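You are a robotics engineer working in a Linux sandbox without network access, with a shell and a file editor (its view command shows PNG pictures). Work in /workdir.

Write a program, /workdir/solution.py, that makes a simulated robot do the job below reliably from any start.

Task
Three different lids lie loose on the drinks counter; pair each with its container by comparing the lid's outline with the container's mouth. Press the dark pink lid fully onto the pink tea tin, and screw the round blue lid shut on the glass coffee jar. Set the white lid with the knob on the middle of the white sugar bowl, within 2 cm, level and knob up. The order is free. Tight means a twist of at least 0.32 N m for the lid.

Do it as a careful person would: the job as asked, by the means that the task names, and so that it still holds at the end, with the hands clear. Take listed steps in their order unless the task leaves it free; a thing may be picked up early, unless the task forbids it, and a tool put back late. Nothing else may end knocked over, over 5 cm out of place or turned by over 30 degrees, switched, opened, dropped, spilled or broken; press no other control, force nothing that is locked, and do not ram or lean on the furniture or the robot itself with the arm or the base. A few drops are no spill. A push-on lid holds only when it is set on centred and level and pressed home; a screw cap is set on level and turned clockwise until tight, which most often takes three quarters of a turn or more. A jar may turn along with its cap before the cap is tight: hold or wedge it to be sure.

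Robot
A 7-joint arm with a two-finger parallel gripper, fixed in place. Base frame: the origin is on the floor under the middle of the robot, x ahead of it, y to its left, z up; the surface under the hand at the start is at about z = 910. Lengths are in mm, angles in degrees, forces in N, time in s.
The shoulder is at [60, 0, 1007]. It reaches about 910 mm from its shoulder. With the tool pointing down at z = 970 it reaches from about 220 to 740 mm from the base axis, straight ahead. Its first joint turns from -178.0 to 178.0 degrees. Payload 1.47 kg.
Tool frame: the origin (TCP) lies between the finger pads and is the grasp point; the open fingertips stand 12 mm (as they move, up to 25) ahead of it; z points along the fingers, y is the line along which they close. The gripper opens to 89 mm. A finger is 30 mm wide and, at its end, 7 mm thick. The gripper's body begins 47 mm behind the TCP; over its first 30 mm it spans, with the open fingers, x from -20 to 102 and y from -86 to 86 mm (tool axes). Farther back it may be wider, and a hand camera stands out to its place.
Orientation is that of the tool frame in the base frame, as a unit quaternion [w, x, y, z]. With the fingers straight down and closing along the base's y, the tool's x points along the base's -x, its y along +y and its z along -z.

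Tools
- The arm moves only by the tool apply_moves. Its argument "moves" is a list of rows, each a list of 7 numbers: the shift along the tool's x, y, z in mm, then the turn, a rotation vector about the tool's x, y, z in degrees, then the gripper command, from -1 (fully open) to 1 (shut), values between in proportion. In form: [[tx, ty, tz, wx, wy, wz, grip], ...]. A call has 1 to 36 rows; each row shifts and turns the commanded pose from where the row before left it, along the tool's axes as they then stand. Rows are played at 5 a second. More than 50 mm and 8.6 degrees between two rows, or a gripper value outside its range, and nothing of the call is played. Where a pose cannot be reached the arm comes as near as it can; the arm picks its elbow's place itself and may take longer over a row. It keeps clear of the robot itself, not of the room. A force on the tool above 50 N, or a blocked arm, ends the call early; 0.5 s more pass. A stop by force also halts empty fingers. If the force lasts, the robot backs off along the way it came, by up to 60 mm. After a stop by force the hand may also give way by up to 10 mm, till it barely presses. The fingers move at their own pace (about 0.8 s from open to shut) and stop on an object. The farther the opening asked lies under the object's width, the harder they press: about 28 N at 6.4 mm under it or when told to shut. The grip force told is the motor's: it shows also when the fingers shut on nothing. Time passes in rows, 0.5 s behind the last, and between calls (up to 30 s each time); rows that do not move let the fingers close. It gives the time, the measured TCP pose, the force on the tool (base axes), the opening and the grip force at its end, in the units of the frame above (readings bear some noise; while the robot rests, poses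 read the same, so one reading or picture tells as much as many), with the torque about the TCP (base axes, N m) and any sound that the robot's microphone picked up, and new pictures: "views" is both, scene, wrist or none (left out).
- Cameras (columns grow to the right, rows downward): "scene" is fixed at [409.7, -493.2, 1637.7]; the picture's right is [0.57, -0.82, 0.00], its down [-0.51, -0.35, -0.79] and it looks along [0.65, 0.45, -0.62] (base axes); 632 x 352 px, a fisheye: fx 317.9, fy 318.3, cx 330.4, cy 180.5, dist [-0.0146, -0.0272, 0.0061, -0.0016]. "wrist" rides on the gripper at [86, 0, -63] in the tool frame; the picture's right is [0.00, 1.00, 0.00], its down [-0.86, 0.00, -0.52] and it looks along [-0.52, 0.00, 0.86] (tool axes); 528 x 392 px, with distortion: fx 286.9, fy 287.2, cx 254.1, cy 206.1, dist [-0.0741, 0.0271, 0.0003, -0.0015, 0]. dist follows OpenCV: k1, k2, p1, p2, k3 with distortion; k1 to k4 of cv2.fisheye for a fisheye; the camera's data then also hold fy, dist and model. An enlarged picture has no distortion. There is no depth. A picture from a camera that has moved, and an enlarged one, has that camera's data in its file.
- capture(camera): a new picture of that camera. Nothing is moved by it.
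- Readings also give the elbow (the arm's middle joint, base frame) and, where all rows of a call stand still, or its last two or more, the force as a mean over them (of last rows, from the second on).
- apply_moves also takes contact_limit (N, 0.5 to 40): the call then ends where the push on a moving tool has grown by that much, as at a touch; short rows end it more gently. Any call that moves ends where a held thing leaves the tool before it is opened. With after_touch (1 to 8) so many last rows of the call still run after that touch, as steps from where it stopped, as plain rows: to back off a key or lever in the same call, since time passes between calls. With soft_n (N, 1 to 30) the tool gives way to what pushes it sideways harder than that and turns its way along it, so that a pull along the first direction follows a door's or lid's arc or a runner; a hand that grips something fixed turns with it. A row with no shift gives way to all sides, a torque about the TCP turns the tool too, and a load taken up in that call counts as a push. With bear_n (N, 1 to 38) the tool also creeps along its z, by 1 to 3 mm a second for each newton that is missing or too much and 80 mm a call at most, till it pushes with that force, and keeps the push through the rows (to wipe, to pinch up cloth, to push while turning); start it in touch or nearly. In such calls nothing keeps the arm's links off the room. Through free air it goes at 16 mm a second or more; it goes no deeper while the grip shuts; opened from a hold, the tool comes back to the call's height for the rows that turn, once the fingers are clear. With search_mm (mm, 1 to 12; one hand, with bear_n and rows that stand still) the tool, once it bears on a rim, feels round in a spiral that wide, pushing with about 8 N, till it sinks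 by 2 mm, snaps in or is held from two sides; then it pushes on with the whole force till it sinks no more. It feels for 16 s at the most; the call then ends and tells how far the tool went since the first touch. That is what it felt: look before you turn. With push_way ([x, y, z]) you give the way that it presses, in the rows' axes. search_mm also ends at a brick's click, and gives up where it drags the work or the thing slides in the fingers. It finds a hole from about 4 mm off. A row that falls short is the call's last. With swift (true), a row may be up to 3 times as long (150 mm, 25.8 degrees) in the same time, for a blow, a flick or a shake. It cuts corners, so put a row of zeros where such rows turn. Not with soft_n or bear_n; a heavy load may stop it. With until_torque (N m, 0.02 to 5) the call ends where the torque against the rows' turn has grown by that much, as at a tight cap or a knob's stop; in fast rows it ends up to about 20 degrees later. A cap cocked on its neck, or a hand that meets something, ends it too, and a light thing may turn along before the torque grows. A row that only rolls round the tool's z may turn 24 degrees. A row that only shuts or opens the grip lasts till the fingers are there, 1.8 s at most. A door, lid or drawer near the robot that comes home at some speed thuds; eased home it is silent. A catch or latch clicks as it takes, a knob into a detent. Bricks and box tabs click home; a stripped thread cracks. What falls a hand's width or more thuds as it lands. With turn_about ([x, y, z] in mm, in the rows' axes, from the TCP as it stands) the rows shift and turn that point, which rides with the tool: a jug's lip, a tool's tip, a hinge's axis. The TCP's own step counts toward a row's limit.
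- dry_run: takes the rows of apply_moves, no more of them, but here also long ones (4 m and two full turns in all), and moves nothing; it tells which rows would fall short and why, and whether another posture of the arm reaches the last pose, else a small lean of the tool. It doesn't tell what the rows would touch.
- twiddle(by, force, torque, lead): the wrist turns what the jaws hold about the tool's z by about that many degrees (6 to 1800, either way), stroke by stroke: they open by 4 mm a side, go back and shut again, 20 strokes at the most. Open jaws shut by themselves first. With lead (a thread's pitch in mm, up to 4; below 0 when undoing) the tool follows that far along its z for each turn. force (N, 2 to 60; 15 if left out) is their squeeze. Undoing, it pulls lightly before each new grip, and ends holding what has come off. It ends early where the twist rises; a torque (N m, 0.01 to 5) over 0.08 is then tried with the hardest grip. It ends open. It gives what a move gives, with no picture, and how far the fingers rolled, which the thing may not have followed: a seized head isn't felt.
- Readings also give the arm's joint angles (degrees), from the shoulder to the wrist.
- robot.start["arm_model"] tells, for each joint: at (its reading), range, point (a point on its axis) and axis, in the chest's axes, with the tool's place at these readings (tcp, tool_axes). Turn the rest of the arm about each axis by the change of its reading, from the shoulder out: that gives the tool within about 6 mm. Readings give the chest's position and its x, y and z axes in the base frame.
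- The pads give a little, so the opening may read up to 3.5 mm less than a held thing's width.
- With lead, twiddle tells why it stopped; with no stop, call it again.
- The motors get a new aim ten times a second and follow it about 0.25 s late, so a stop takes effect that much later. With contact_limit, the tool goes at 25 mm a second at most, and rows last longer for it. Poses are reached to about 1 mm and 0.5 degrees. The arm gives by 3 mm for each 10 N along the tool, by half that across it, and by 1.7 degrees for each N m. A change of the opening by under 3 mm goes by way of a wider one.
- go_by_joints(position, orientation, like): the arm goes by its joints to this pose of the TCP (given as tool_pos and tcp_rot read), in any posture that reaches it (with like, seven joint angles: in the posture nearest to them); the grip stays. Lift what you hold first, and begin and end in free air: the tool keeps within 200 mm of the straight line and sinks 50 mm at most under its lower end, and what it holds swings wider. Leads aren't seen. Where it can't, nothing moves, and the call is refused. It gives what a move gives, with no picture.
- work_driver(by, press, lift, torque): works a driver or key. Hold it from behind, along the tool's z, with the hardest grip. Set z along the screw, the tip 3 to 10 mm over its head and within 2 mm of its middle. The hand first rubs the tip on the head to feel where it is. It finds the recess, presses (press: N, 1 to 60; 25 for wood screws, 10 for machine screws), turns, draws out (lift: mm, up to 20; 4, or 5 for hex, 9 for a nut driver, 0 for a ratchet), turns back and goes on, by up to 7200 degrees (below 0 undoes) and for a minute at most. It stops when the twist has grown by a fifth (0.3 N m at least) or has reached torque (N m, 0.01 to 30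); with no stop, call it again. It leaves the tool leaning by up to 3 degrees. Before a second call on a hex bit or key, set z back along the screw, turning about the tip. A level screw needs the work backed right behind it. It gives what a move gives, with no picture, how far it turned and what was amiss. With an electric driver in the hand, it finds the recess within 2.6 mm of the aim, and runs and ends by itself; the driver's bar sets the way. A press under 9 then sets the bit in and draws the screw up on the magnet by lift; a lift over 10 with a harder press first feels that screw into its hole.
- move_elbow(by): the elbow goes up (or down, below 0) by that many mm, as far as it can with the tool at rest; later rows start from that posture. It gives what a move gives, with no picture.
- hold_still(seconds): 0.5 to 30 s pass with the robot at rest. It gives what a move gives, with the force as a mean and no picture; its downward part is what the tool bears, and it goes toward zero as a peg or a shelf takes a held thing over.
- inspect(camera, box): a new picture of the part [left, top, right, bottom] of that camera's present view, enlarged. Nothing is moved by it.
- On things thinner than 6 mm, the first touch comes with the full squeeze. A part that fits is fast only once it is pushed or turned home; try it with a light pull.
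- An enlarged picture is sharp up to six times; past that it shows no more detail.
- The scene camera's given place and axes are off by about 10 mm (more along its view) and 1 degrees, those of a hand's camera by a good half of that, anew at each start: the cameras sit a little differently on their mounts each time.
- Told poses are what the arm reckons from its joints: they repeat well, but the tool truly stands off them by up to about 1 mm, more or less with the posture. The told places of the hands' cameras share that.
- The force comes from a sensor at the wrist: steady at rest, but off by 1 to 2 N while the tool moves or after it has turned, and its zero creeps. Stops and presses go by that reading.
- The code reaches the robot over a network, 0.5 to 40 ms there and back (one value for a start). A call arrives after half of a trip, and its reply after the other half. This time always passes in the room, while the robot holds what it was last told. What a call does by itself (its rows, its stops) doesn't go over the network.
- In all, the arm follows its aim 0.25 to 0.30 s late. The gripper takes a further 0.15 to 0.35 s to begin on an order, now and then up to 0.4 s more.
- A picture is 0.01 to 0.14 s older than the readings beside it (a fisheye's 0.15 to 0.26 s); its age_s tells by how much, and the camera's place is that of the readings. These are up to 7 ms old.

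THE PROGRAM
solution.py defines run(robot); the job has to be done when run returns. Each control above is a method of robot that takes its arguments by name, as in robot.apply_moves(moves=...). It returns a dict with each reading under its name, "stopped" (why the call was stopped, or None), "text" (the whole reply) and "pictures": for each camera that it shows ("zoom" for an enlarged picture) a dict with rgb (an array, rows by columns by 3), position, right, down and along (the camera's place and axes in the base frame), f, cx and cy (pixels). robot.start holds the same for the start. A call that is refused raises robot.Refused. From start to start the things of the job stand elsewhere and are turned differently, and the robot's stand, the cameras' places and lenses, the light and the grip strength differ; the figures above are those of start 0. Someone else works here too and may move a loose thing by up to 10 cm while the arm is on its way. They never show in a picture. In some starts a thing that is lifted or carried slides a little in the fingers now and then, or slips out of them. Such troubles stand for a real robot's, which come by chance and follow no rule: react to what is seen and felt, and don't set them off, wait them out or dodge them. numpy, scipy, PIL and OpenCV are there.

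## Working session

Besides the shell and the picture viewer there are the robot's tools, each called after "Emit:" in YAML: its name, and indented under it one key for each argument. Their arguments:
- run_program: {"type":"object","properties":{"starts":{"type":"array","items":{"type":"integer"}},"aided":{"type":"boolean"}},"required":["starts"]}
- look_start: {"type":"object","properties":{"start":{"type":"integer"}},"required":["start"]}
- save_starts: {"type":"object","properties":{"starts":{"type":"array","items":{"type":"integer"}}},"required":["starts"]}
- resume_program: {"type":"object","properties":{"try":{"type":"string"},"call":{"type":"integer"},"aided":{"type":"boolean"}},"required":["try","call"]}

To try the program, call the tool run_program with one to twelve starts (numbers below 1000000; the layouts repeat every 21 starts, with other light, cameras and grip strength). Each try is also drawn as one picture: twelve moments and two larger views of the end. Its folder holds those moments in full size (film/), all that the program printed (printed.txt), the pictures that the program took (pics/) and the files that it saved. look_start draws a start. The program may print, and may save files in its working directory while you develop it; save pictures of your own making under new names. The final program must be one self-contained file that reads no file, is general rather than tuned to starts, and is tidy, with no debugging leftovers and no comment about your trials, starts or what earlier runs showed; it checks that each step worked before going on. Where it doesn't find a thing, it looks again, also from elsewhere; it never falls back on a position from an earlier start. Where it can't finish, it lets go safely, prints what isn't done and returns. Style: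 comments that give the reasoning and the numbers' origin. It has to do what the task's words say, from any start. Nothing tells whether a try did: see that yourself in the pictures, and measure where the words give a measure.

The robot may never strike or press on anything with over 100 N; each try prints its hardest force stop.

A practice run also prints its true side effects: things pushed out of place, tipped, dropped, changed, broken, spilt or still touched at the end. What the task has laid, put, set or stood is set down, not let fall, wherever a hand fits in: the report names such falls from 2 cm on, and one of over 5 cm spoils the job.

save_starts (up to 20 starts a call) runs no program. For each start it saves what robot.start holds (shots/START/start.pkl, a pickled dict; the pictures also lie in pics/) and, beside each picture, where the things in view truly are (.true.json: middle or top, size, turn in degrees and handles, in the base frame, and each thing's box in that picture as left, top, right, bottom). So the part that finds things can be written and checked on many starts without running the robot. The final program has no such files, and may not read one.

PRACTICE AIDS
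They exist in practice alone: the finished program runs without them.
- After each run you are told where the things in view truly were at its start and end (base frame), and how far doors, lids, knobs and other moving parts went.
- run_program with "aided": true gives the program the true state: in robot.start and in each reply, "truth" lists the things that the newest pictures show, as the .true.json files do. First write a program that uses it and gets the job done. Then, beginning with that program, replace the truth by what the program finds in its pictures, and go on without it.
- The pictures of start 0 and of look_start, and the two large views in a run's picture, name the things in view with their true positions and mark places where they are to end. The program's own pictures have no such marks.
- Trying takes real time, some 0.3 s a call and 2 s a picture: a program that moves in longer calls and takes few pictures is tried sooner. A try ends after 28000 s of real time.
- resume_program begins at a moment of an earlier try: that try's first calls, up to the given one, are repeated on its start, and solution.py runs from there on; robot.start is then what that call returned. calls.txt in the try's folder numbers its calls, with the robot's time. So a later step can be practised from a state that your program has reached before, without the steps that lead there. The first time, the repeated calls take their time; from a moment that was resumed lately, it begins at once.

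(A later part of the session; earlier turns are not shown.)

View /workdir/dev/w0.png

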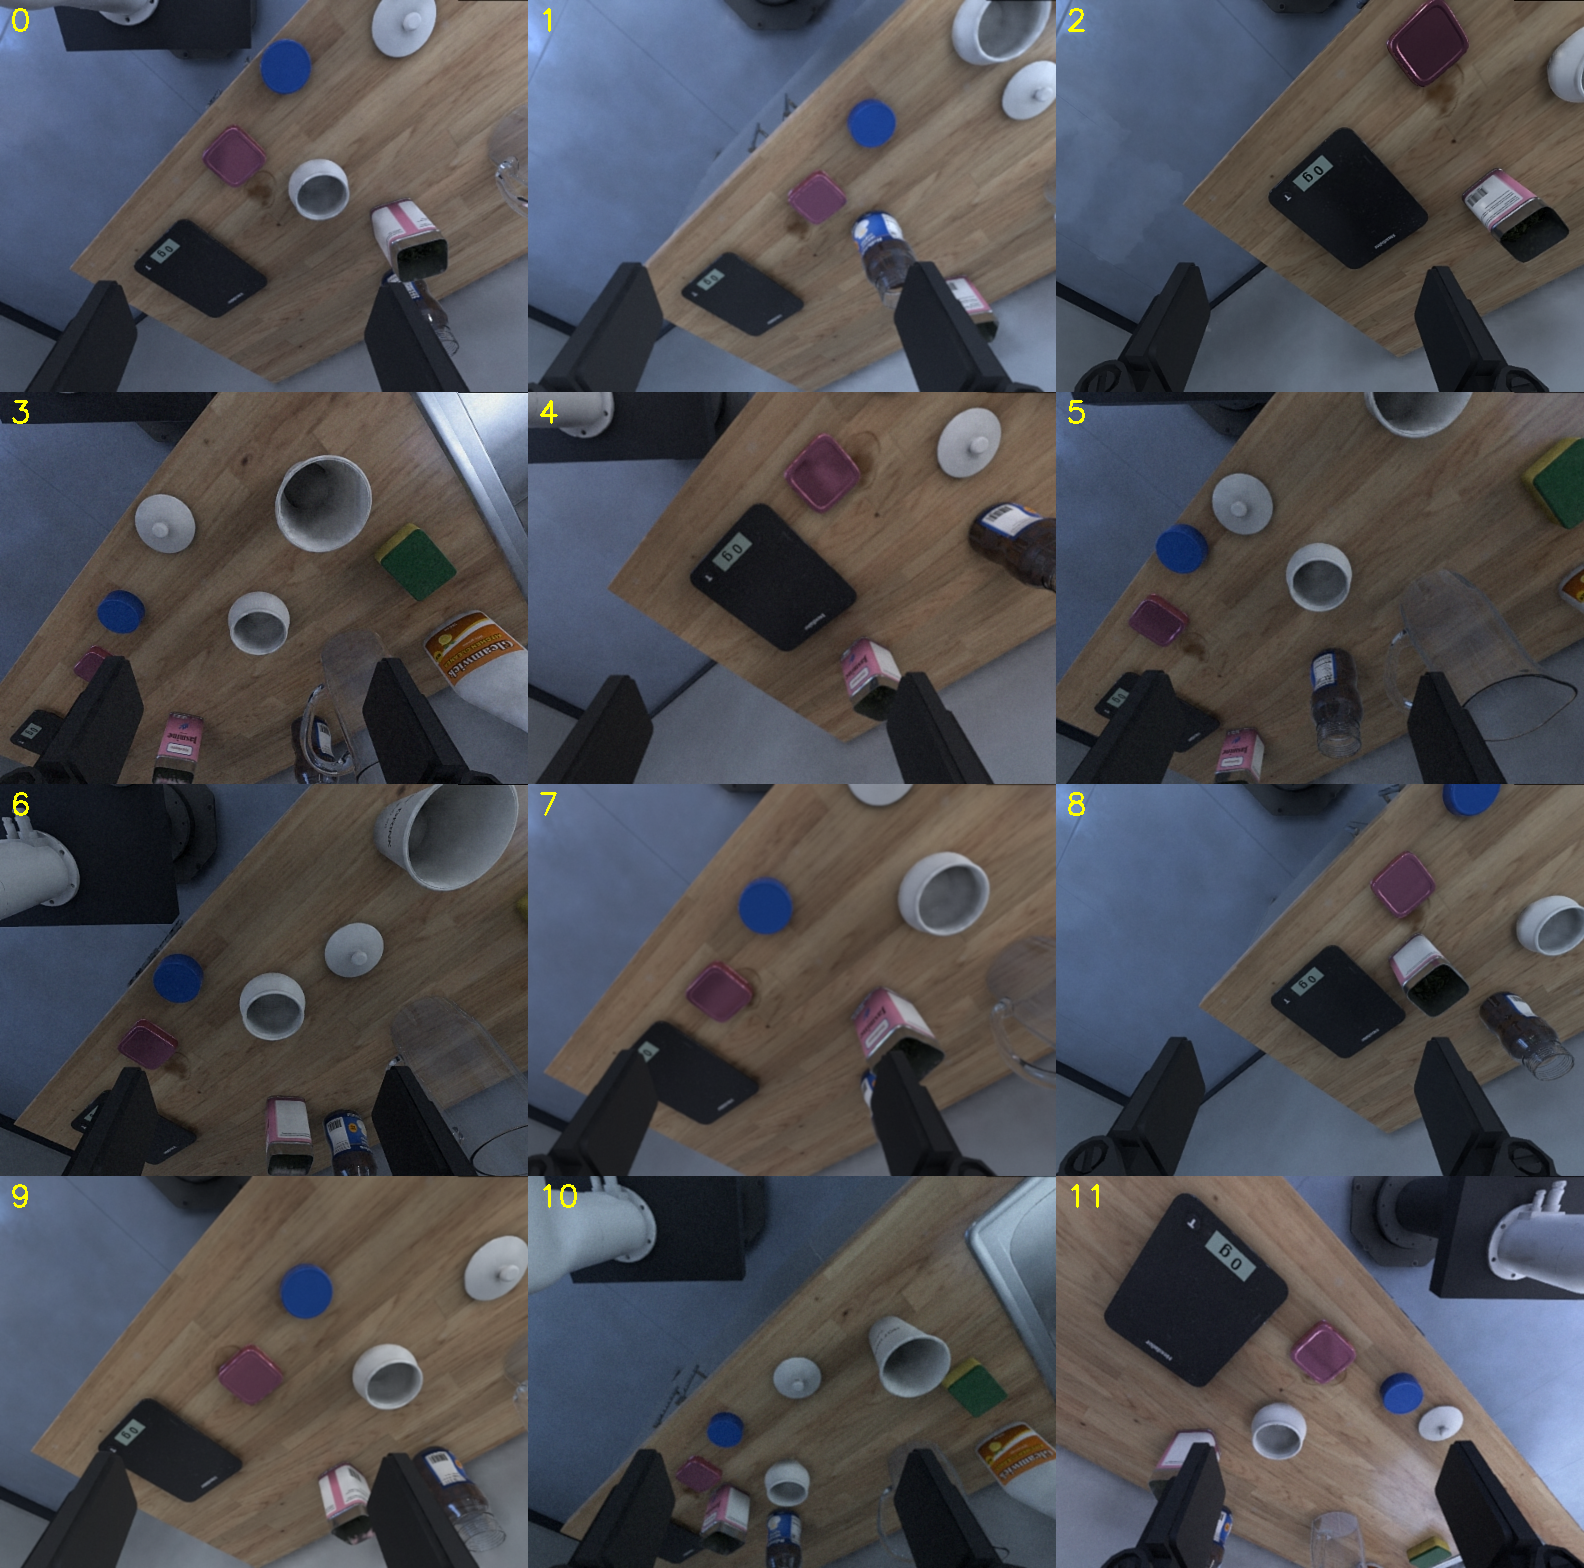

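View /workdir/dev/s0.png

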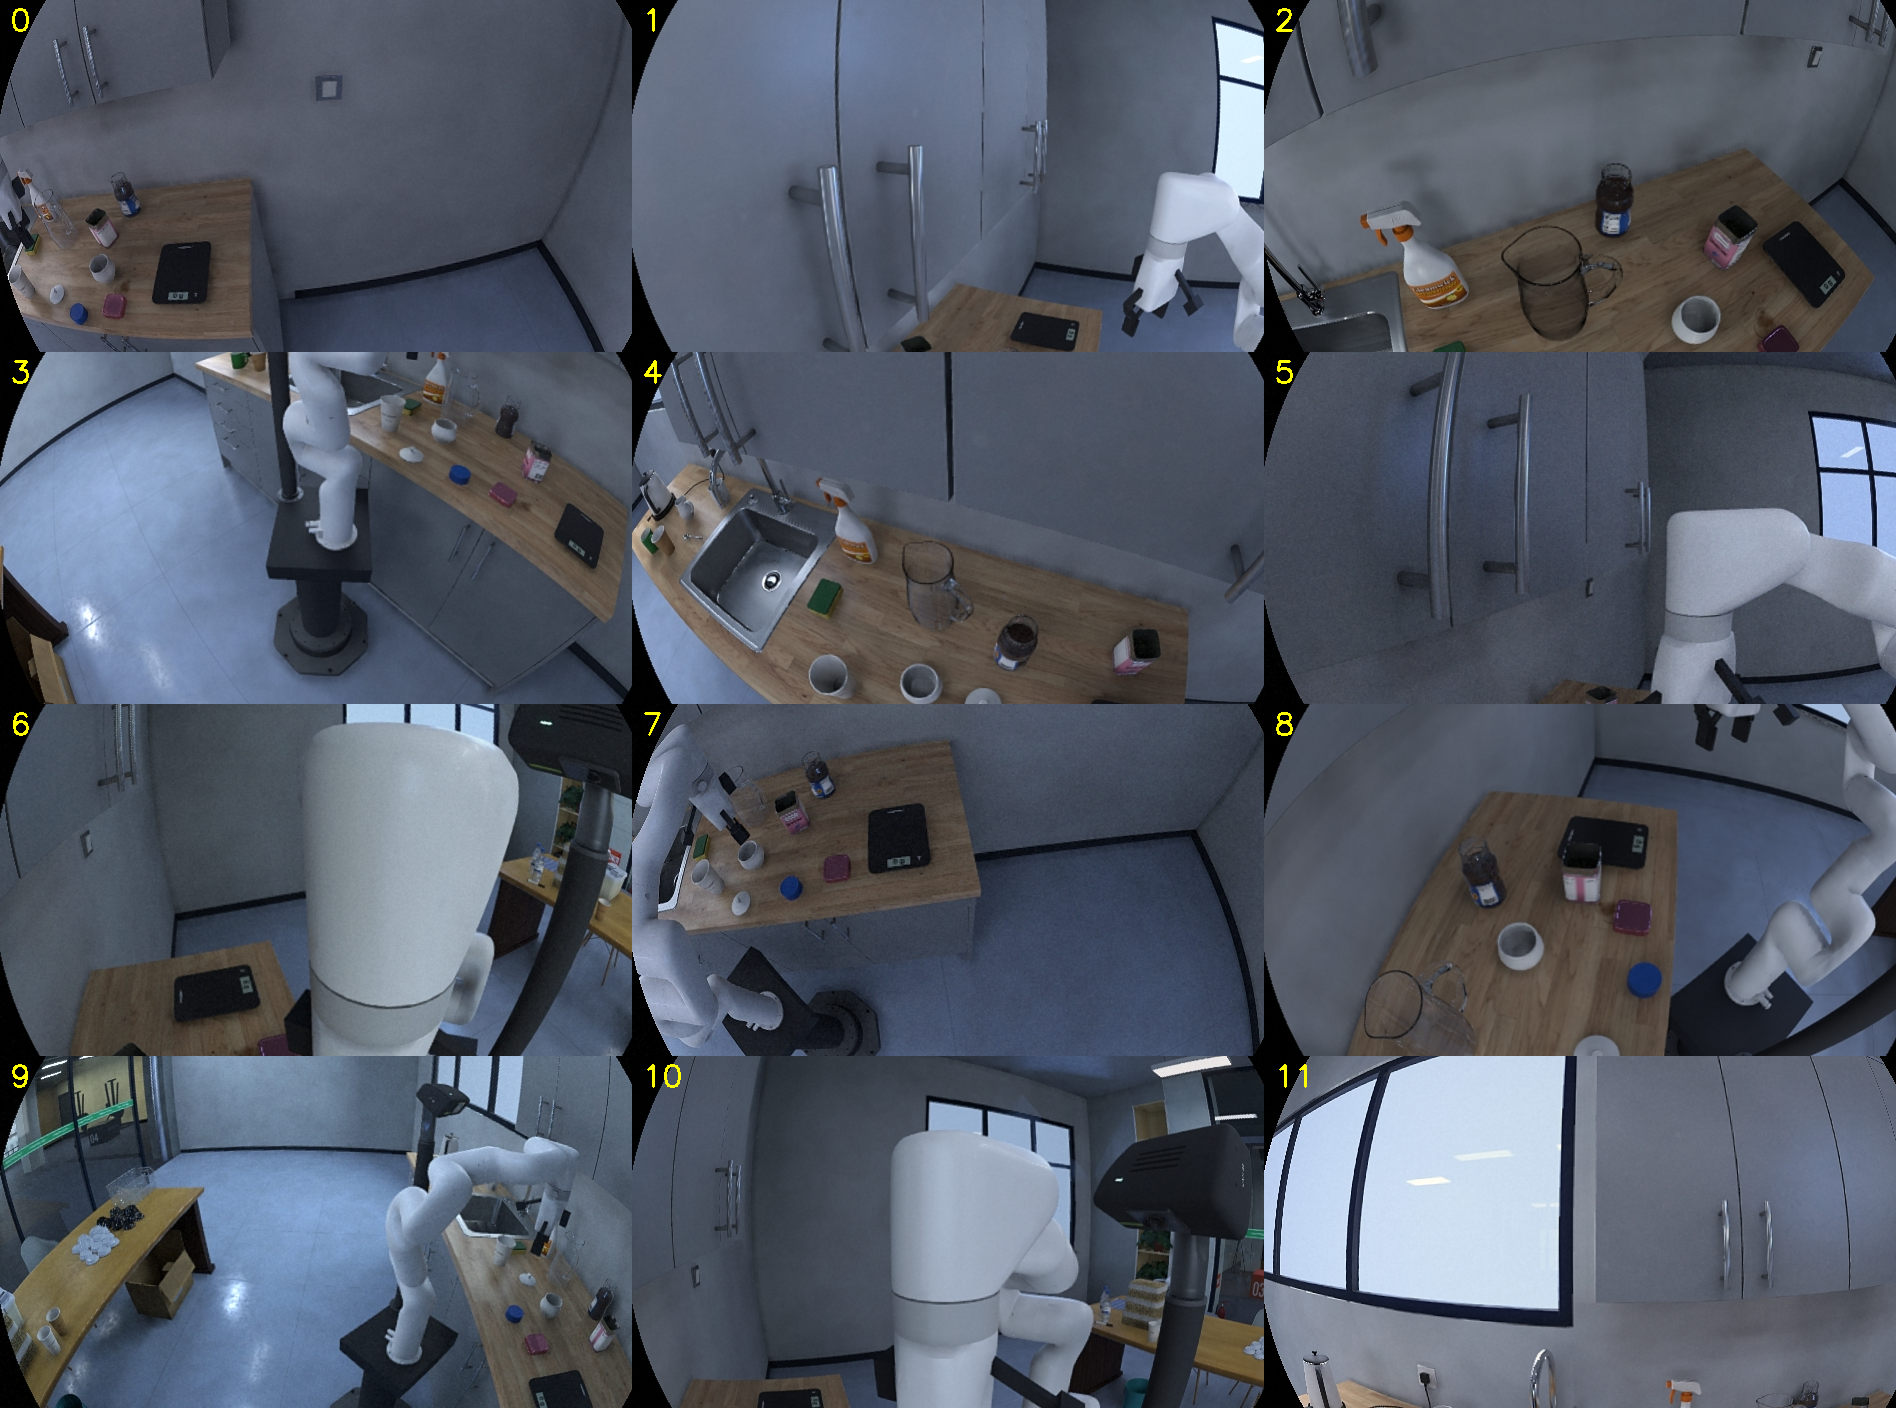

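```bash
cd /workdir; cat > dev/lay.py <<'E'
import pickle, json, numpy as np, glob, os
L={}
for p in glob.glob('shots/*/pics/*.true.json'):
    s=int(p.split('/')[1])
    for t in json.load(open(p))['things']:
        n=t['name']
        if n=='lid': n='blue' if t['size'][0]<70 else 'pink'
        L.setdefault(s%21,{})[n]=t
pickle.dump(L,open('dev/layouts.pkl','wb'))
if __name__=='__main__':
  for k in sorted(L):
    l=L[k]
    y=(l.get('blue') or l.get('pink') or {'yaw':45})['yaw']
    n={135:45,45:-45,0:-90}[int(y)]
    nv=np.array([np.cos(np.radians(n)),np.sin(np.radians(n))]); tv=np.array([-nv[1],nv[0]])
    o=f'{k:2d} n={n:3d} '
    for nm,ab in(('coffee jar','J'),('tea tin','T'),('sugar bowl','B'),('blue','b'),('pink','p'),('sugar bowl lid','w'),('water jug','jug'),('kitchen scale','sc'),('paper cup','cup')):
        if nm in l:
            c=np.array(l[nm]['centre'][:2]); o+=f'{ab}({c@nv:.0f},{c@tv:.0f}'+(f' r{np.hypot(c[0]-60,c[1]):.0f}' if len(ab)==1 else '')+') '
    print(o)
  print(set(n for l in L.values() for n in l))
E
python3 dev/lay.py
```

```text
 0 n= 45 J(770,-33 r728) T(630,33 r592) B(470,-17 r428) b(312,60 r288) p(351,-80 r311) w(377,202 r414) 
 1 n= 45 J(520,-249 r521) T(777,-228 r758) B(357,37 r325) b(360,-139 r332) p(400,-279 r429) w(486,54 r454) 
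 2 n= 45 J(804,64 r769) T(618,-122 r581) B(508,49 r475) b(321,59 r297) p(361,-80 r321) w(445,190 r465) sc(470,-300) 
 3 n= 45 J(796,-215 r773) T(612,-403 r674) B(508,-82 r467) b(360,-234 r371) w(327,-75 r286) jug(680,-54) cup(420,86) 
 4 n= 45 J(636,294 r683) T(697,7 r657) B(495,454 r672) b(360,301 r467) p(400,160 r411) w(503,317 r584) jug(680,480) sc(470,0) 
 5 n= 45 J(621,-192 r598) T(655,-491 r759) B(464,-76 r423) b(308,-190 r304) p(348,-330 r419) w(331,-83 r291) jug(628,-10) cup(368,130) 
 6 n= 45 J(759,20 r720) T(646,-37 r604) B(429,132 r424) b(317,60 r294) p(359,-80 r318) w(460,256 r513) jug(639,240) cup(378,380) 
 7 n= 45 J(722,-305 r728) T(601,-222 r587) B(485,-74 r444) b(360,-231 r369) p(400,-371 r485) w(341,-40 r298) jug(680,-50) sc(470,-550) cup(420,89) 
 8 n= 45 J(700,-79 r659) T(491,-138 r459) B(574,49 r540) b(333,60 r308) p(373,-80 r332) w(394,218 r438) sc(470,-300) 
 9 n= 45 J(833,-69 r791) T(750,-221 r730) B(576,-32 r534) b(414,-40 r371) p(454,-180 r434) w(564,155 r557) cup(474,280) 
10 n= 45 J(689,-268 r685) T(546,-298 r565) B(572,-142 r539) b(410,-141 r381) p(450,-282 r473) w(425,26 r389) cup(470,178) 
11 n=-45 J(851,-5 r810) T(696,-150 r681) B(537,-85 r511) b(360,18 r318) p(400,-122 r394) w(349,124 r317) sc(470,-300) cup(420,338) 
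12 n=-45 J(766,207 r742) T(564,213 r548) B(504,483 r638) b(404,360 r481) p(444,221 r439) w(390,522 r592) sc(470,-0) 
13 n= 45 J(811,-66 r769) T(675,-239 r662) B(629,-34 r587) b(403,-40 r361) p(443,-180 r424) w(414,157 r422) cup(462,280) 
14 n= 45 J(671,-131 r635) T(651,-246 r641) B(513,50 r479) b(360,19 r323) p(400,-121 r366) w(509,197 r524) jug(680,199) cup(420,339) 
15 n=-45 J(817,190 r789) T(664,168 r634) B(683,335 r704) p(445,220 r440) w(383,513 r581) sc(470,-0) 
16 n= 45 J(721,46 r684) T(683,-247 r673) B(425,45 r392) b(309,60 r286) p(349,-80 r308) w(453,225 r490) cup(369,380) 
17 n= 45 J(803,-68 r761) T(561,-249 r559) B(479,75 r452) b(325,-40 r283) p(365,-180 r350) w(323,97 r313) cup(385,280) 
18 n=-90 J(511,439 r636) T(707,25 r708) B(565,291 r610) b(360,297 r431) p(400,157 r412) w(335,417 r490) sc(470,-100) 
19 n= 45 J(746,-54 r704) T(582,-230 r571) B(495,-27 r453) b(360,-71 r319) p(400,-211 r395) w(417,106 r403) jug(680,110) cup(420,249) 
20 n= 45 J(840,-33 r798) T(710,-222 r691) B(584,-83 r543) b(360,11 r322) p(400,-130 r368) w(395,190 r423) sc(470,-300) 
{'kitchen scale', 'sponge', 'sugar bowl lid', 'sugar bowl', 'coffee jar', 'water jug', 'paper cup', 'pink', 'kitchen scale tare button', 'blue', 'spray bottle', 'tea tin'}
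```

View /workdir/dev/w1.png

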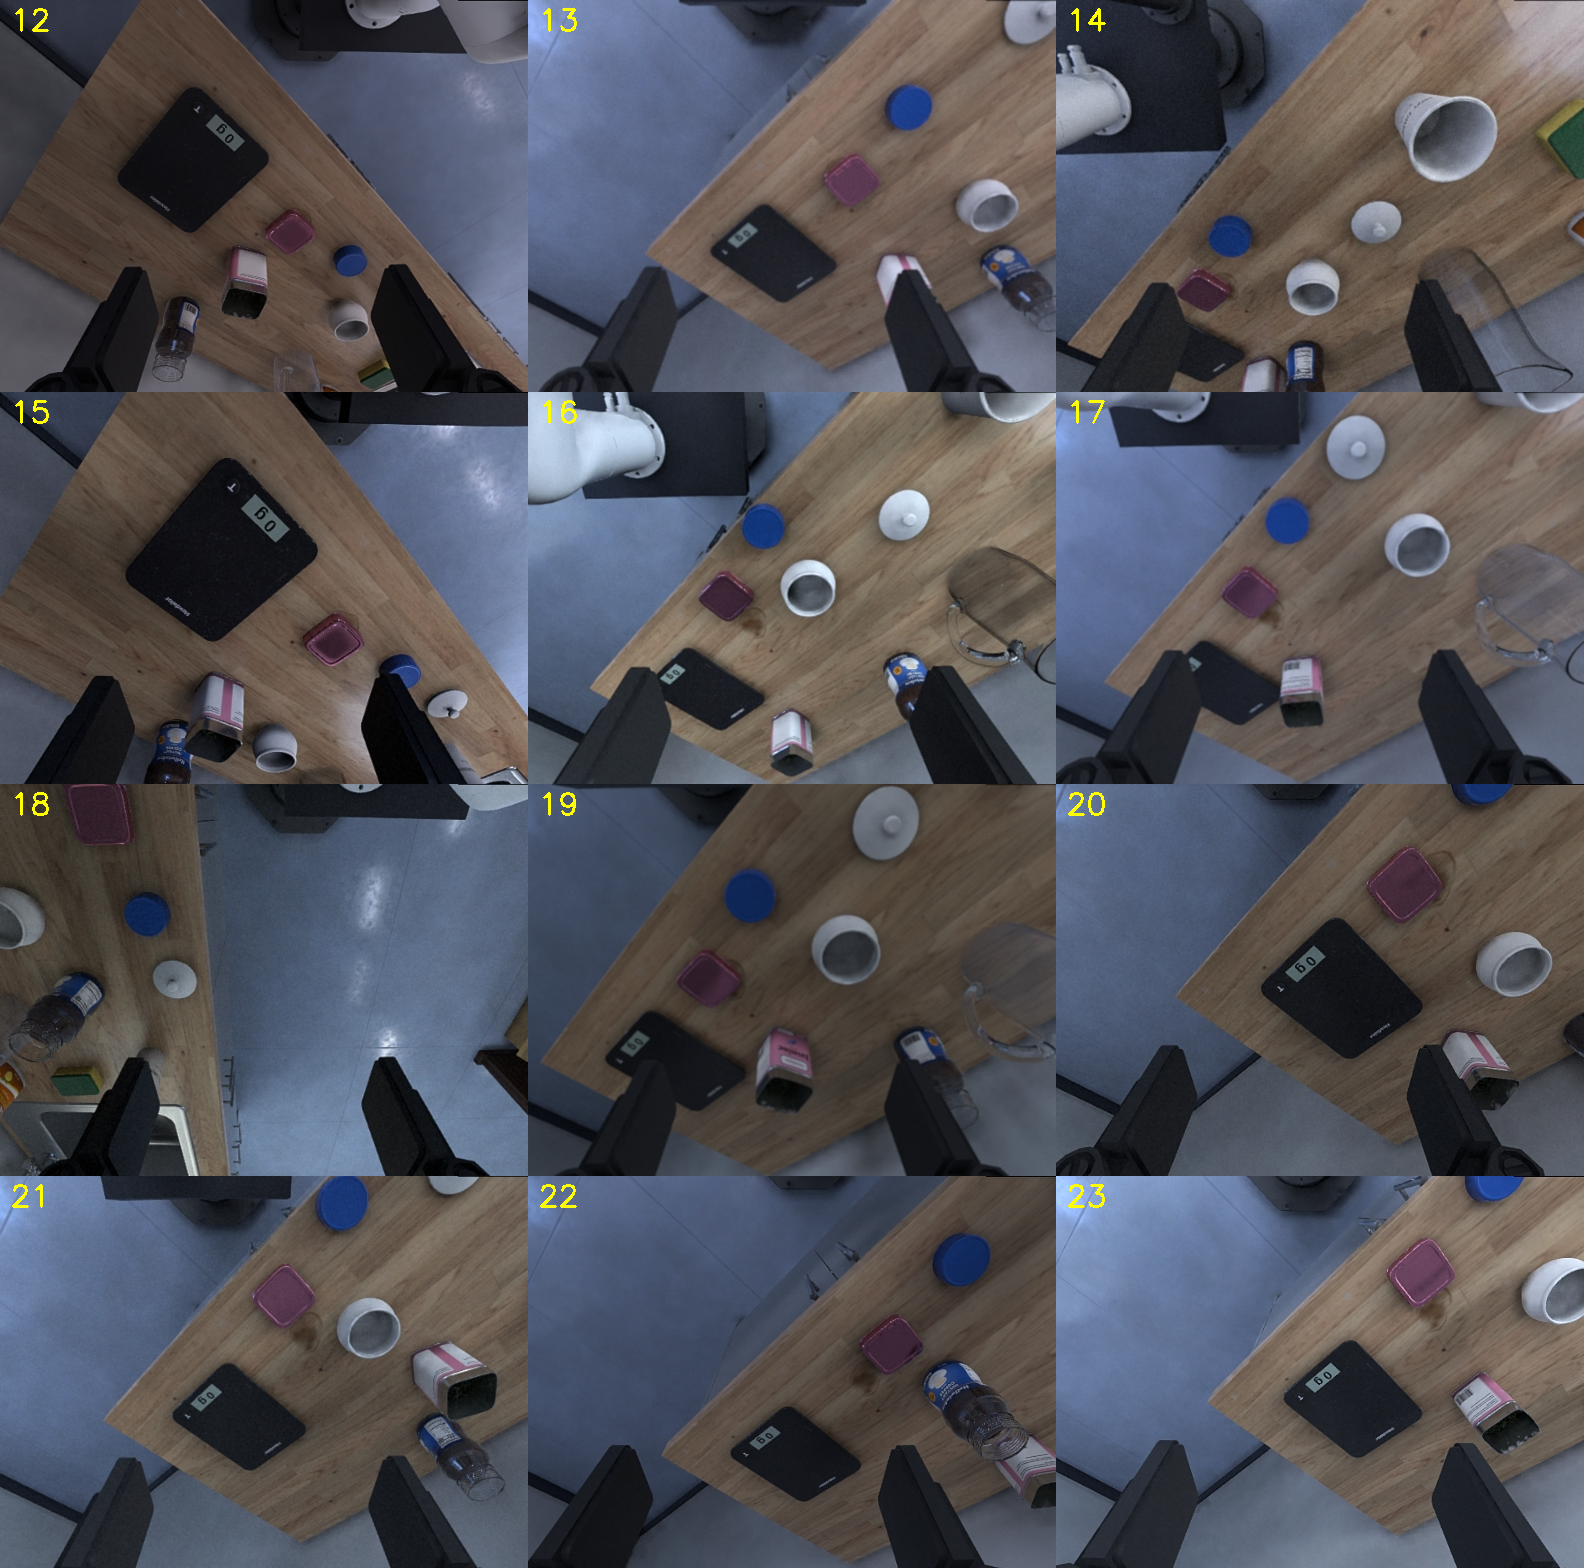

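```bash
cd /workdir; cat > dev/base.py <<'E'
import numpy as np, pickle, os, sys
from scipy.spatial.transform import Rotation as Rot
SHOULDER=np.array([60.,0,1007])
def hand(heading,lean):
    h,l=np.radians([heading,lean]); d=np.array([np.cos(h),np.sin(h),0]); up=np.array([0,0,1.])
    z=np.sin(l)*d-np.cos(l)*up; x=np.cos(l)*d+np.sin(l)*up
    return np.column_stack([x,np.cross(z,x),z])
def q2R(q): return Rot.from_quat([q[1],q[2],q[3],q[0]]).as_matrix()
def R2q(R):
    q=Rot.from_matrix(R).as_quat(); return [float(q[3]),*map(float,q[:3])]
def bearing(p): return np.degrees(np.arctan2(p[1],p[0]-60))
def gripw(w): return float(np.clip(1-2*w/89,-1,1))
class Arm:
    def __init__(s,robot):
        s.r=robot; s.log=[]; s.g=-1 if robot.start['grip_force']<3 else 1; s.truth={}; s.note(robot.start,'start'); s.cp,s.cR=s.p.copy(),s.R.copy()
    def note(s,o,tag=''):
        if 'tool_pos' in o:
            s.o=o; s.p=np.array(o['tool_pos']); s.R=q2R(o['tcp_rot'])
        for t in o.get('truth') or []:
            n=t['name']
            if n=='lid': n='blue' if t['size'][0]<70 else 'pink'
            s.truth[n]=t
        s.log.append((tag,dict(o))); return o
    def show(s,tag=''):
        o=s.o; print(tag,'t',o['time'],'p',o['tool_pos'],'F',o['wrist_force'],'T',o['ft_torque'],'op',o['opening'],o['grip_force'],'q',np.round(o['joint angles']).astype(int).tolist(),'STOP' if o['stopped'] else '',o['stopped'] or '',{k:v for k,v in o.items() if k not in('time','tool_pos','wrist_force','ft_torque','opening','grip_force','joint angles','stopped','text','pictures','truth','tcp_rot','elbow','chest position','chest axes','arm_model')})
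    def rows(s,poses,step=45,turn=8,start=None):
        p,R=start or (s.cp,s.cR); out=[]
        for P,Q in poses:
            P=np.array(P,float); rv=Rot.from_matrix(R.T@Q).as_rotvec()
            n=max(1,int(np.ceil(max(np.linalg.norm(P-p)/step,np.degrees(np.linalg.norm(rv))/turn))))
            for i in range(n):
                Ri=R@Rot.from_rotvec(rv*i/n).as_matrix()
                out.append([*map(float,Ri.T@(P-p)/n),*map(float,np.degrees(rv)/n),s.g])
            p,R=P,Q
        return out
    def go(s,P,Q=None,step=45,turn=8,rest=0,**kw):
        Q=s.cR if Q is None else Q
        rows=s.rows([(P,Q)],step,turn)+[[0]*6+[s.g]]*rest
        for i in range(0,len(rows),36):
            o=s.note(s.r.apply_moves(moves=rows[i:i+36],**kw))
            if o['stopped']: break
        if o['stopped'] or np.linalg.norm(s.p-P)>8: s.cp,s.cR=s.p.copy(),s.R.copy()
        else: s.cp,s.cR=np.array(P,float),Q
        return o
    def sync(s): s.cp,s.cR=s.p.copy(),s.R.copy()
    def joints(s,P,Q,like=None):
        kw={} if like is None else {'like':like}
        o=s.note(s.r.go_by_joints(position=[float(v) for v in P],orientation=R2q(Q),**kw)); s.sync(); return o
    def grip(s,g):
        s.g=g; return s.note(s.r.apply_moves(moves=[[0]*6+[g]]*2))
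    def cap(s,tag='',cam='wrist'):
        o=s.r.capture(camera=cam); o=dict(o); o['pose']=(s.p.copy(),s.R.copy()); return s.note(o,tag)
    def zoom(s,box,tag='',cam='wrist'):
        o=dict(s.r.inspect(camera=cam,box=[int(b) for b in box])); o['pose']=(s.p.copy(),s.R.copy()); return s.note(o,tag)
    def save(s): pickle.dump(s.log,open('log.pkl','wb'))
def proj(pic,P):
    d=np.asarray(P,float)-pic['position']; z=d@pic['along']; x=d@pic['right']/z; y=d@pic['down']/z
    if pic.get('dist') is not None and pic.get('model')=='radial':
        k1,k2,p1,p2,k3=pic['dist']; r=x*x+y*y; k=1+k1*r+k2*r*r
        x,y=x*k+2*p1*x*y+p2*(r+2*x*x),y*k+p1*(r+2*y*y)+2*p2*x*y
    return np.stack([pic['cx']+pic['f']*x,pic['cy']+pic.get('fy',pic['f'])*y],-1)
E
cat > dev/e1.py <<'E'
def run(robot):
    print(os.getcwd(),os.path.exists('/workdir/dev/base.py'))
    a=Arm(robot); print(robot.start.get('truth'))
    try:
        b=45; d=np.array([np.cos(np.radians(b)),np.sin(np.radians(b)),0])
        P=SHOULDER+d*380; P[2]=1230
        o=a.joints(P,hand(b,45),like=[b,-40,0,50,0,45,0]); print(o['text']); a.show()
        o=a.cap('survey'); print(o['text'],o.keys())
        a.go(P+d*50,hand(b,100)); a.show(); a.cap('up')
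        a.go(P+d*50+[0,0,-80],hand(b,120)); a.show(); a.cap('up')
        a.go(P,hand(b,45)); a.show()
        for n,z in(('coffee jar',1073),('sugar bowl',975),('sugar bowl lid',946),('pink',928),('blue',936)):
            c=np.array(a.truth[n]['centre']); c[2]=z; R=hand(bearing(c),15)
            a.go([c[0],c[1],1180],R); a.go(c+[0,0,50],R); a.show(n)
            o=a.cap(n); u=proj(o['pictures']['wrist'],c)
            o=a.zoom([u[0]-110,u[1]-110,u[0]+110,u[1]+110],n); print(o['text'],{k:(v if k!='rgb' else v.shape) for k,v in o['pictures']['zoom'].items()})
            a.go([c[0],c[1],1180],R)
    finally: a.save()
E
cat dev/base.py dev/e1.py > solution.py
```

```text
(no output)
```

Emit:
run_program:
  starts: [1]
  aided: true

```text
start 1: the program ran to its end; ended at 40 s after 32 calls; force stops 0; side effects: none; picture: runs/003_start1/film.png
truly, at the start (base frame, mm): tea tin middle [711.0, 388.0, 966.0], turned -167.0 degrees; sugar bowl lid middle [305.0, 382.0, 928.0], turned 134.0 degrees; sugar bowl middle [226.0, 279.0, 942.0], turned 173.0 degrees; coffee jar middle [544.0, 192.0, 991.0], turned -30.0 degrees; lid middle [353.0, 156.0, 923.0], turned 135.0 degrees; lid middle [480.0, 86.0, 919.0], turned 135.0 degrees
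truly, at the end (base frame, mm): tea tin middle [711.0, 388.0, 966.0], turned -167.0 degrees; sugar bowl lid middle [305.0, 382.0, 928.0], turned 134.0 degrees; sugar bowl middle [226.0, 279.0, 942.0], turned 173.0 degrees; coffee jar middle [544.0, 192.0, 991.0], turned -30.0 degrees; lid middle [353.0, 156.0, 923.0], turned 135.0 degrees; lid middle [480.0, 86.0, 919.0], turned 135.0 degrees; paper cup middle [169.0, 425.0, 965.0], turned -25.0 degrees; water jug middle [451.0, 510.0, 1015.0], turned -65.0 degrees
truly, parts that move: spray bottle trigger turns from 0 (shut) to 20 (open) degrees: -0 at the start, -0 to -0 on the way, -0 at the end
array([-0.8983, -0.3604,  0.2514]), 'along': array([-0.2351, -0.089 , -0.9679]), 'f': 501.8, 'cx': 272.6, 'cy': 151.1, 'age_s': 0.03, 'rgb': (393, 528, 3)}
sugar bowl t 22.4 p [226.5, 280.0, 1025.1] F [-0.6, -0.1, 0.1] T [0.01, -0.1, -0.04] op 88.8 0.0 q [-19, -31, 52, 122, -146, -67, 142]   {"joints allow a turn about the tool's z of": [50.0, -350.0], 'hardest press of base, trunk or arm so far': '59 N', 'stops so far': 1}
1.74 times; it has an f, cx and cy of its own {'position': array([ 260.3,  337.1, 1108.6]), 'right': array([ 0.8591, -0.5118,  0.0021]), 'down': array([-0.4923, -0.8253,  0.2767]), 'along': array([-0.1398, -0.2387, -0.961 ]), 'f': 498.9, 'cx': 263.4, 'cy': 98.8, 'age_s': 0.028, 'rgb': (393, 528, 3)}
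sugar bowl lid t 27.2 p [304.4, 381.1, 994.9] F [0.2, -0.2, -0.4] T [0.03, 0.0, -0.01] op 88.8 0.2 q [-67, -29, 101, 98, -142, -65, 148]   {"joints allow a turn about the tool's z of": [50.0, -350.0], 'the forearm leant on something, up to 6 N': '', 'hardest press of base, trunk or arm so far': '59 N', 'stops so far': 2}
1.74 times; it has an f, cx and cy of its own {'position': array([ 340.7,  437.4, 1077.9]), 'right': array([ 0.8418, -0.5398, -0.0015]), 'down': array([-0.5173, -0.8076,  0.2834]), 'along': array([-0.1542, -0.2377, -0.959 ]), 'f': 499.5, 'cx': 265.3, 'cy': 104.2, 'age_s': 0.036, 'rgb': (393, 528, 3)}
pink t 33.0 p [478.3, 86.1, 977.7] F [-0.6, -0.4, -0.8] T [0.06, -0.11, -0.01] op 88.8 0.0 q [-104, -29, 93, 107, -141, -62, 145]   {"joints allow a turn about the tool's z of": [50.0, -350.0], 'hardest press of base, trunk or arm so far': '59 N', 'stops so far': 3}
1.74 times; it has an f, cx and cy of its own {'position': array([ 544.1,   99.5, 1060.4]), 'right': array([ 0.2041, -0.979 ,  0.0036]), 'down': array([-0.9389, -0.1947,  0.284 ]), 'along': array([-0.2773, -0.0613, -0.9589]), 'f': 499.5, 'cx': 265.3, 'cy': 107.8, 'age_s': 0.038, 'rgb': (393, 528, 3)}
blue t 37.7 p [352.2, 156.2, 986.1] F [-0.1, -0.2, 0.2] T [0.02, -0.02, -0.01] op 88.8 0.1 q [-54, -31, 57, 127, -143, -62, 139]   {"joints allow a turn about the tool's z of": [60.0, -350.0], 'hardest press of base, trunk or arm so far': '59 N', 'stops so far': 3}
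1.74 times; it has an f, cx and cy of its own {'position': array([ 411.6,  187.6, 1069.2]), 'right': array([ 4.719e-01, -8.817e-01, -4.000e-04]), 'down': array([-0.8452, -0.4525,  0.2846]), 'along': array([-0.251 , -0.1339, -0.9586]), 'f': 499.3, 'cx': 263.5, 'cy': 106.1, 'age_s': 0.039, 'rgb': (393, 528, 3)}
```

```bash
cd /workdir; ls runs/003_start1 runs/003_start1/pics; cut -c1-600 runs/003_start1/printed.txt | head -30; cat runs/003_start1/calls.txt | cut -c1-200
```

```text
runs/003_start1:
calls.txt
film
film.png
log.pkl
pics
printed.txt
solution.py

runs/003_start1/pics:
000_scene.json
000_scene.png
000_wrist.json
000_wrist.png
002_wrist.json
002_wrist.png
005_wrist.json
005_wrist.png
007_wrist.json
007_wrist.png
012_wrist.json
012_wrist.png
013_zoom.json
013_zoom.png
018_wrist.json
018_wrist.png
019_zoom.json
019_zoom.png
024_wrist.json
024_wrist.png
025_zoom.json
025_zoom.png
030_wrist.json
030_wrist.png
031_zoom.json
031_zoom.png
036_wrist.json
036_wrist.png
037_zoom.json
037_zoom.png
/workdir/runs/003_start1 True
[{'name': 'tea tin', 'centre': [711.0, 388.0, 966.0], 'size': [74.0, 74.0, 113.0], 'yaw': -167.0, 'tilt': 0, 'foot_top_z': [910.0, 1023.0]}, {'name': 'sugar bowl lid', 'centre': [305.0, 382.0, 928.0], 'size': [78.0, 78.0, 36.0], 'yaw': 134.0, 'tilt': 0, 'foot_top_z': [910.0, 946.0], 'handles': [[305.0, 382.0, 942.0]]}, {'name': 'sugar bowl', 'centre': [226.0, 279.0, 942.0], 'size': [89.0, 89.0, 65.0], 'yaw': 173.0, 'tilt': 0, 'foot_top_z': [910.0, 975.0]}, {'name': 'coffee jar', 'centre': [544.0, 192.0, 991.0], 'size': [80.0, 80.0, 163.0], 'yaw': -30.0, 'tilt': 0, 'foot_top_z': [910.0, 1073.0]
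time: 3.5
tool_pos: [328.5, 268.5, 1230.1]
tcp_rot: [-0.147, 0.852, 0.355, 0.354]
wrist_force: [-0.4, 0.1, -0.2]
ft_torque: [0.01, -0.05, -0.05]
opening: 88.8
grip_force: 0.0
joint angles: [44.3, -48.0, 0.4, 132.8, 0.7, 50.1, -0.7]
elbow: [-70.9, -126.9, 1242.1]
chest position: [0.0, 0.2, 1006.9]
chest axes: [[1.0, 0.0, 0.0], [0.0, 1.0, 0.0], [0.0, 0.0, 1.0]]
 t 3.5 p [328.5, 268.5, 1230.1] F [-0.4, 0.1, -0.2] T [0.01, -0.05, -0.05] op 88.8 0.0 q [44, -48, 0, 133, 1, 50, -1]   {}
taken dict_keys(['stopped', 'text', 'taken', 'truth', 'pictures', 'pose'])
 t 5.5 p [364.2, 304.1, 1230.3] F [-0.3, -0.1, 0.2] T [-0.01, 0.02, -0.05] op 88.8 0.1 q [45, -31, 0, 163, 0, -52, -1]   {"joints allow a turn about the tool's z of": [280.0, -240.0]}
 t 8.3 p [364.1, 303.7, 1149.4] F [-0.2, -0.1, 0.4] T [-0.02, 0.06, -0.05] op 88.8 0.0 q [-61, -73, 89, 161, 23, -94, 75]   {"joints allow a turn about the tool's z of": [100.0, -290.0]}
 t 10.4 p [348.4, 287.6, 1186.8] F [-0.1, 0.1, 0.1] T [0.01, 0.02, -0.05] op 88.8 0.1 q [-67, -82, 40, 153, -52, -95, 101]   {'out of reach, approached as far as the arm can': "row 5 (row 5: the arm would meet the robot's body; short by 5.0 mm and 4.0 degrees)", "joints allow a turn about the tool's z of": [0.0, -270.0]}
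coffee jar t 15.3 p [531.7, 184.3, 1127.9] F [-0.4, 0.6, -0.2] T [-0.06, -0.07, -0.05] op 88.8 0.1 q [-139, -34, 133, 48, -150, -89, 165] STOP stopped in row 2: the arm was blocked; the commanded pose is now the measured one {"joints allow a turn about the tool's z of": [10.0, -350.0], 'the forearm leant on something, up to 60 N': '', 'hardest press of base, trunk or arm so far': '59 N', 'stops so far': 1, 'stopped in row 2': 'the arm was blocked; the commanded pose is now the measured one'}
1.75 times; it has an f, cx and cy of its own {'position': array([ 591.4,  207.6, 1213.6]), 'right': array([ 0.3712, -0.9286, -0.0047]), 'down': array([-0.8983, -0.3604,  0.2514]), 'along': array([-0.2351, -0.089 , -0.9679]), 'f': 501.8, 'cx': 272.6, 'cy': 151.1, 'age_s': 0.03, 'rgb': (393, 528, 3)}
sugar bowl t 22.4 p [226.5, 280.0, 1025.1] F [-0.6, -0.1, 0.1] T [0.01, -0.1, -0.04] op 88.8 0.0 q [-19, -31, 52, 122, -146, -67, 142]   {"joints allow a turn about the tool's z of": [50.0, -350.0], 'hardest press of base, trunk or arm so far': '59 N', 'stops so far': 1}
1.74 times; it has an f, cx and cy of its own {'position': array([ 260.3,  337.1, 1108.6]), 'right': array([ 0.8591, -0.5118,  0.0021]), 'down': array([-0.4923, -0.8253,  0.2767]), 'along': array([-0.1398, -0.2387, -0.961 ]), 'f': 498.9, 'cx': 263.4, 'cy': 98.8, 'age_s': 0.028, 'rgb': (393, 528, 3)}
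sugar bowl lid t 27.2 p [304.4, 381.1, 994.9] F [0.2, -0.2, -0.4] T [0.03, 0.0, -0.01] op 88.8 0.2 q [-67, -29, 101, 98, -142, -65, 148]   {"joints allow a turn about the tool's z of": [50.0, -350.0], 'the forearm leant on something, up to 6 N': '', 'hardest press of base, trunk or arm so far': '59 N', 'stops so far': 2}
1.74 times; it has an f, cx and cy of its own {'position': array([ 340.7,  437.4, 1077.9]), 'right': array([ 0.8418, -0.5398, -0.0015]), 'down': array([-0.5173, -0.8076,  0.2834]), 'along': array([-0.1542, -0.2377, -0.959 ]), 'f': 499.5, 'cx': 265.3, 'cy': 104.2, 'age_s': 0.036, 'rgb': (393, 528, 3)}
pink t 33.0 p [478.3, 86.1, 977.7] F [-0.6, -0.4, -0.8] T [0.06, -0.11, -0.01] op 88.8 0.0 q [-104, -29, 93, 107, -141, -62, 145]   {"joints allow a turn about the tool's z of": [50.0, -350.0], 'hardest press of base, trunk or arm so far': '59 N', 'stops so far': 3}
1.74 times; it has an f, cx and cy of its own {'position': array([ 544.1,   99.5, 1060.4]), 'right': array([ 0.2041, -0.979 ,  0.0036]), 'down': array([-0.9389, -0.1947,  0.284 ]), 'along': array([-0.2773, -0.0613, -0.9589]), 'f': 499.5, 'cx': 265.3, 'cy': 107.8, 'age_s': 0.038, 'rgb': (393, 528, 3)}
blue t 37.7 p [352.2, 156.2, 986.1] F [-0.1, -0.2, 0.2] T [0.02, -0.02, -0.01] op 88.8 0.1 q [-54, -31, 57, 127, -143, -62, 139]   {"joints allow a turn about the tool's z of": [60.0, -350.0], 'hardest press of base, trunk or arm so far': '59 N', 'stops so far': 3}
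1.74 times; it has an f, cx and cy of its own {'position': array([ 411.6,  187.6, 1069.2]), 'right': array([ 4.719e-01, -8.817e-01, -4.000e-04]), 'down': array([-0.8452, -0.4525,  0.2846]), 'along': array([-0.251 , -0.1339, -0.9586]), 'f': 499.3, 'cx': 263.5, 'cy': 106.1, 'age_s': 0.039, 'rgb': (393, 528, 3)}
1 3.5 s go_by_joints
2 3.5 s capture
3 5.5 s apply_moves
4 5.5 s capture
5 8.3 s apply_moves
6 8.3 s capture
7 10.4 s apply_moves
8 12.8 s apply_moves
9 15.3 s apply_moves
10 15.3 s capture
11 15.3 s inspect
12 16.7 s apply_moves
13 20.2 s apply_moves
14 22.4 s apply_moves
15 22.4 s capture
16 22.4 s inspect
17 24.0 s apply_moves
18 25.6 s apply_moves
19 27.2 s apply_moves
20 27.2 s capture
21 27.2 s inspect
22 29.2 s apply_moves
23 31.4 s apply_moves
24 33.0 s apply_moves
25 33.0 s capture
26 33.0 s inspect
27 34.8 s apply_moves
28 36.1 s apply_moves
29 37.7 s apply_moves
30 37.7 s capture
31 37.8 s inspect
32 39.5 s apply_moves
```

View /workdir/runs/003_start1/film.png

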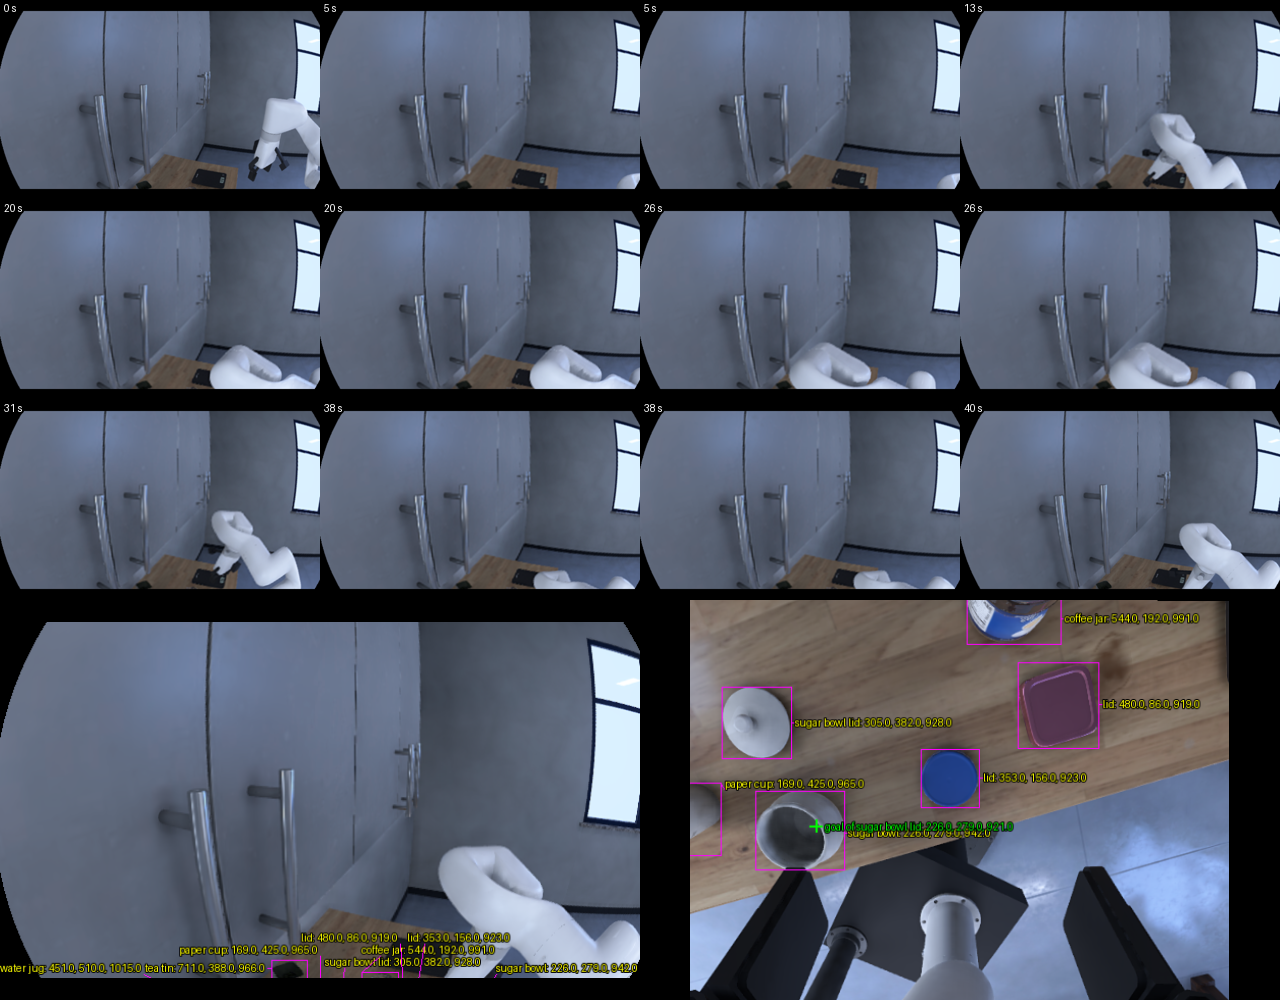

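```bash
cd /workdir; cat > dev/mont.py <<'E'
import sys, cv2, numpy as np
def mont(ims,out,cols=3,size=None):
    size=size or (528,392)
    ims=[cv2.resize(i,size,interpolation=cv2.INTER_AREA) if i.shape[1]>size[0] or i.shape[0]>size[1] else i for i in ims]
    ims=[cv2.copyMakeBorder(i,0,size[1]-i.shape[0],0,size[0]-i.shape[1],0) for i in ims]
    while len(ims)%cols: ims.append(np.zeros_like(ims[0]))
    cv2.imwrite(out,np.vstack([np.hstack(ims[i:i+cols]) for i in range(0,len(ims),cols)]))
if __name__=='__main__':
    ims=[]
    for p in sys.argv[2:]:
        i=cv2.imread(p); cv2.putText(i,p.split('/')[-1][:-4],(5,15),0,.5,(0,255,255),1); ims.append(i)
    mont(ims,'/workdir/dev/m.png',int(sys.argv[1]))
E
cd runs/003_start1/pics; python3 /workdir/dev/mont.py 3 002_wrist.png 005_wrist.png 007_wrist.png 012_wrist.png *zoom.png
```

```text
(no output)
```

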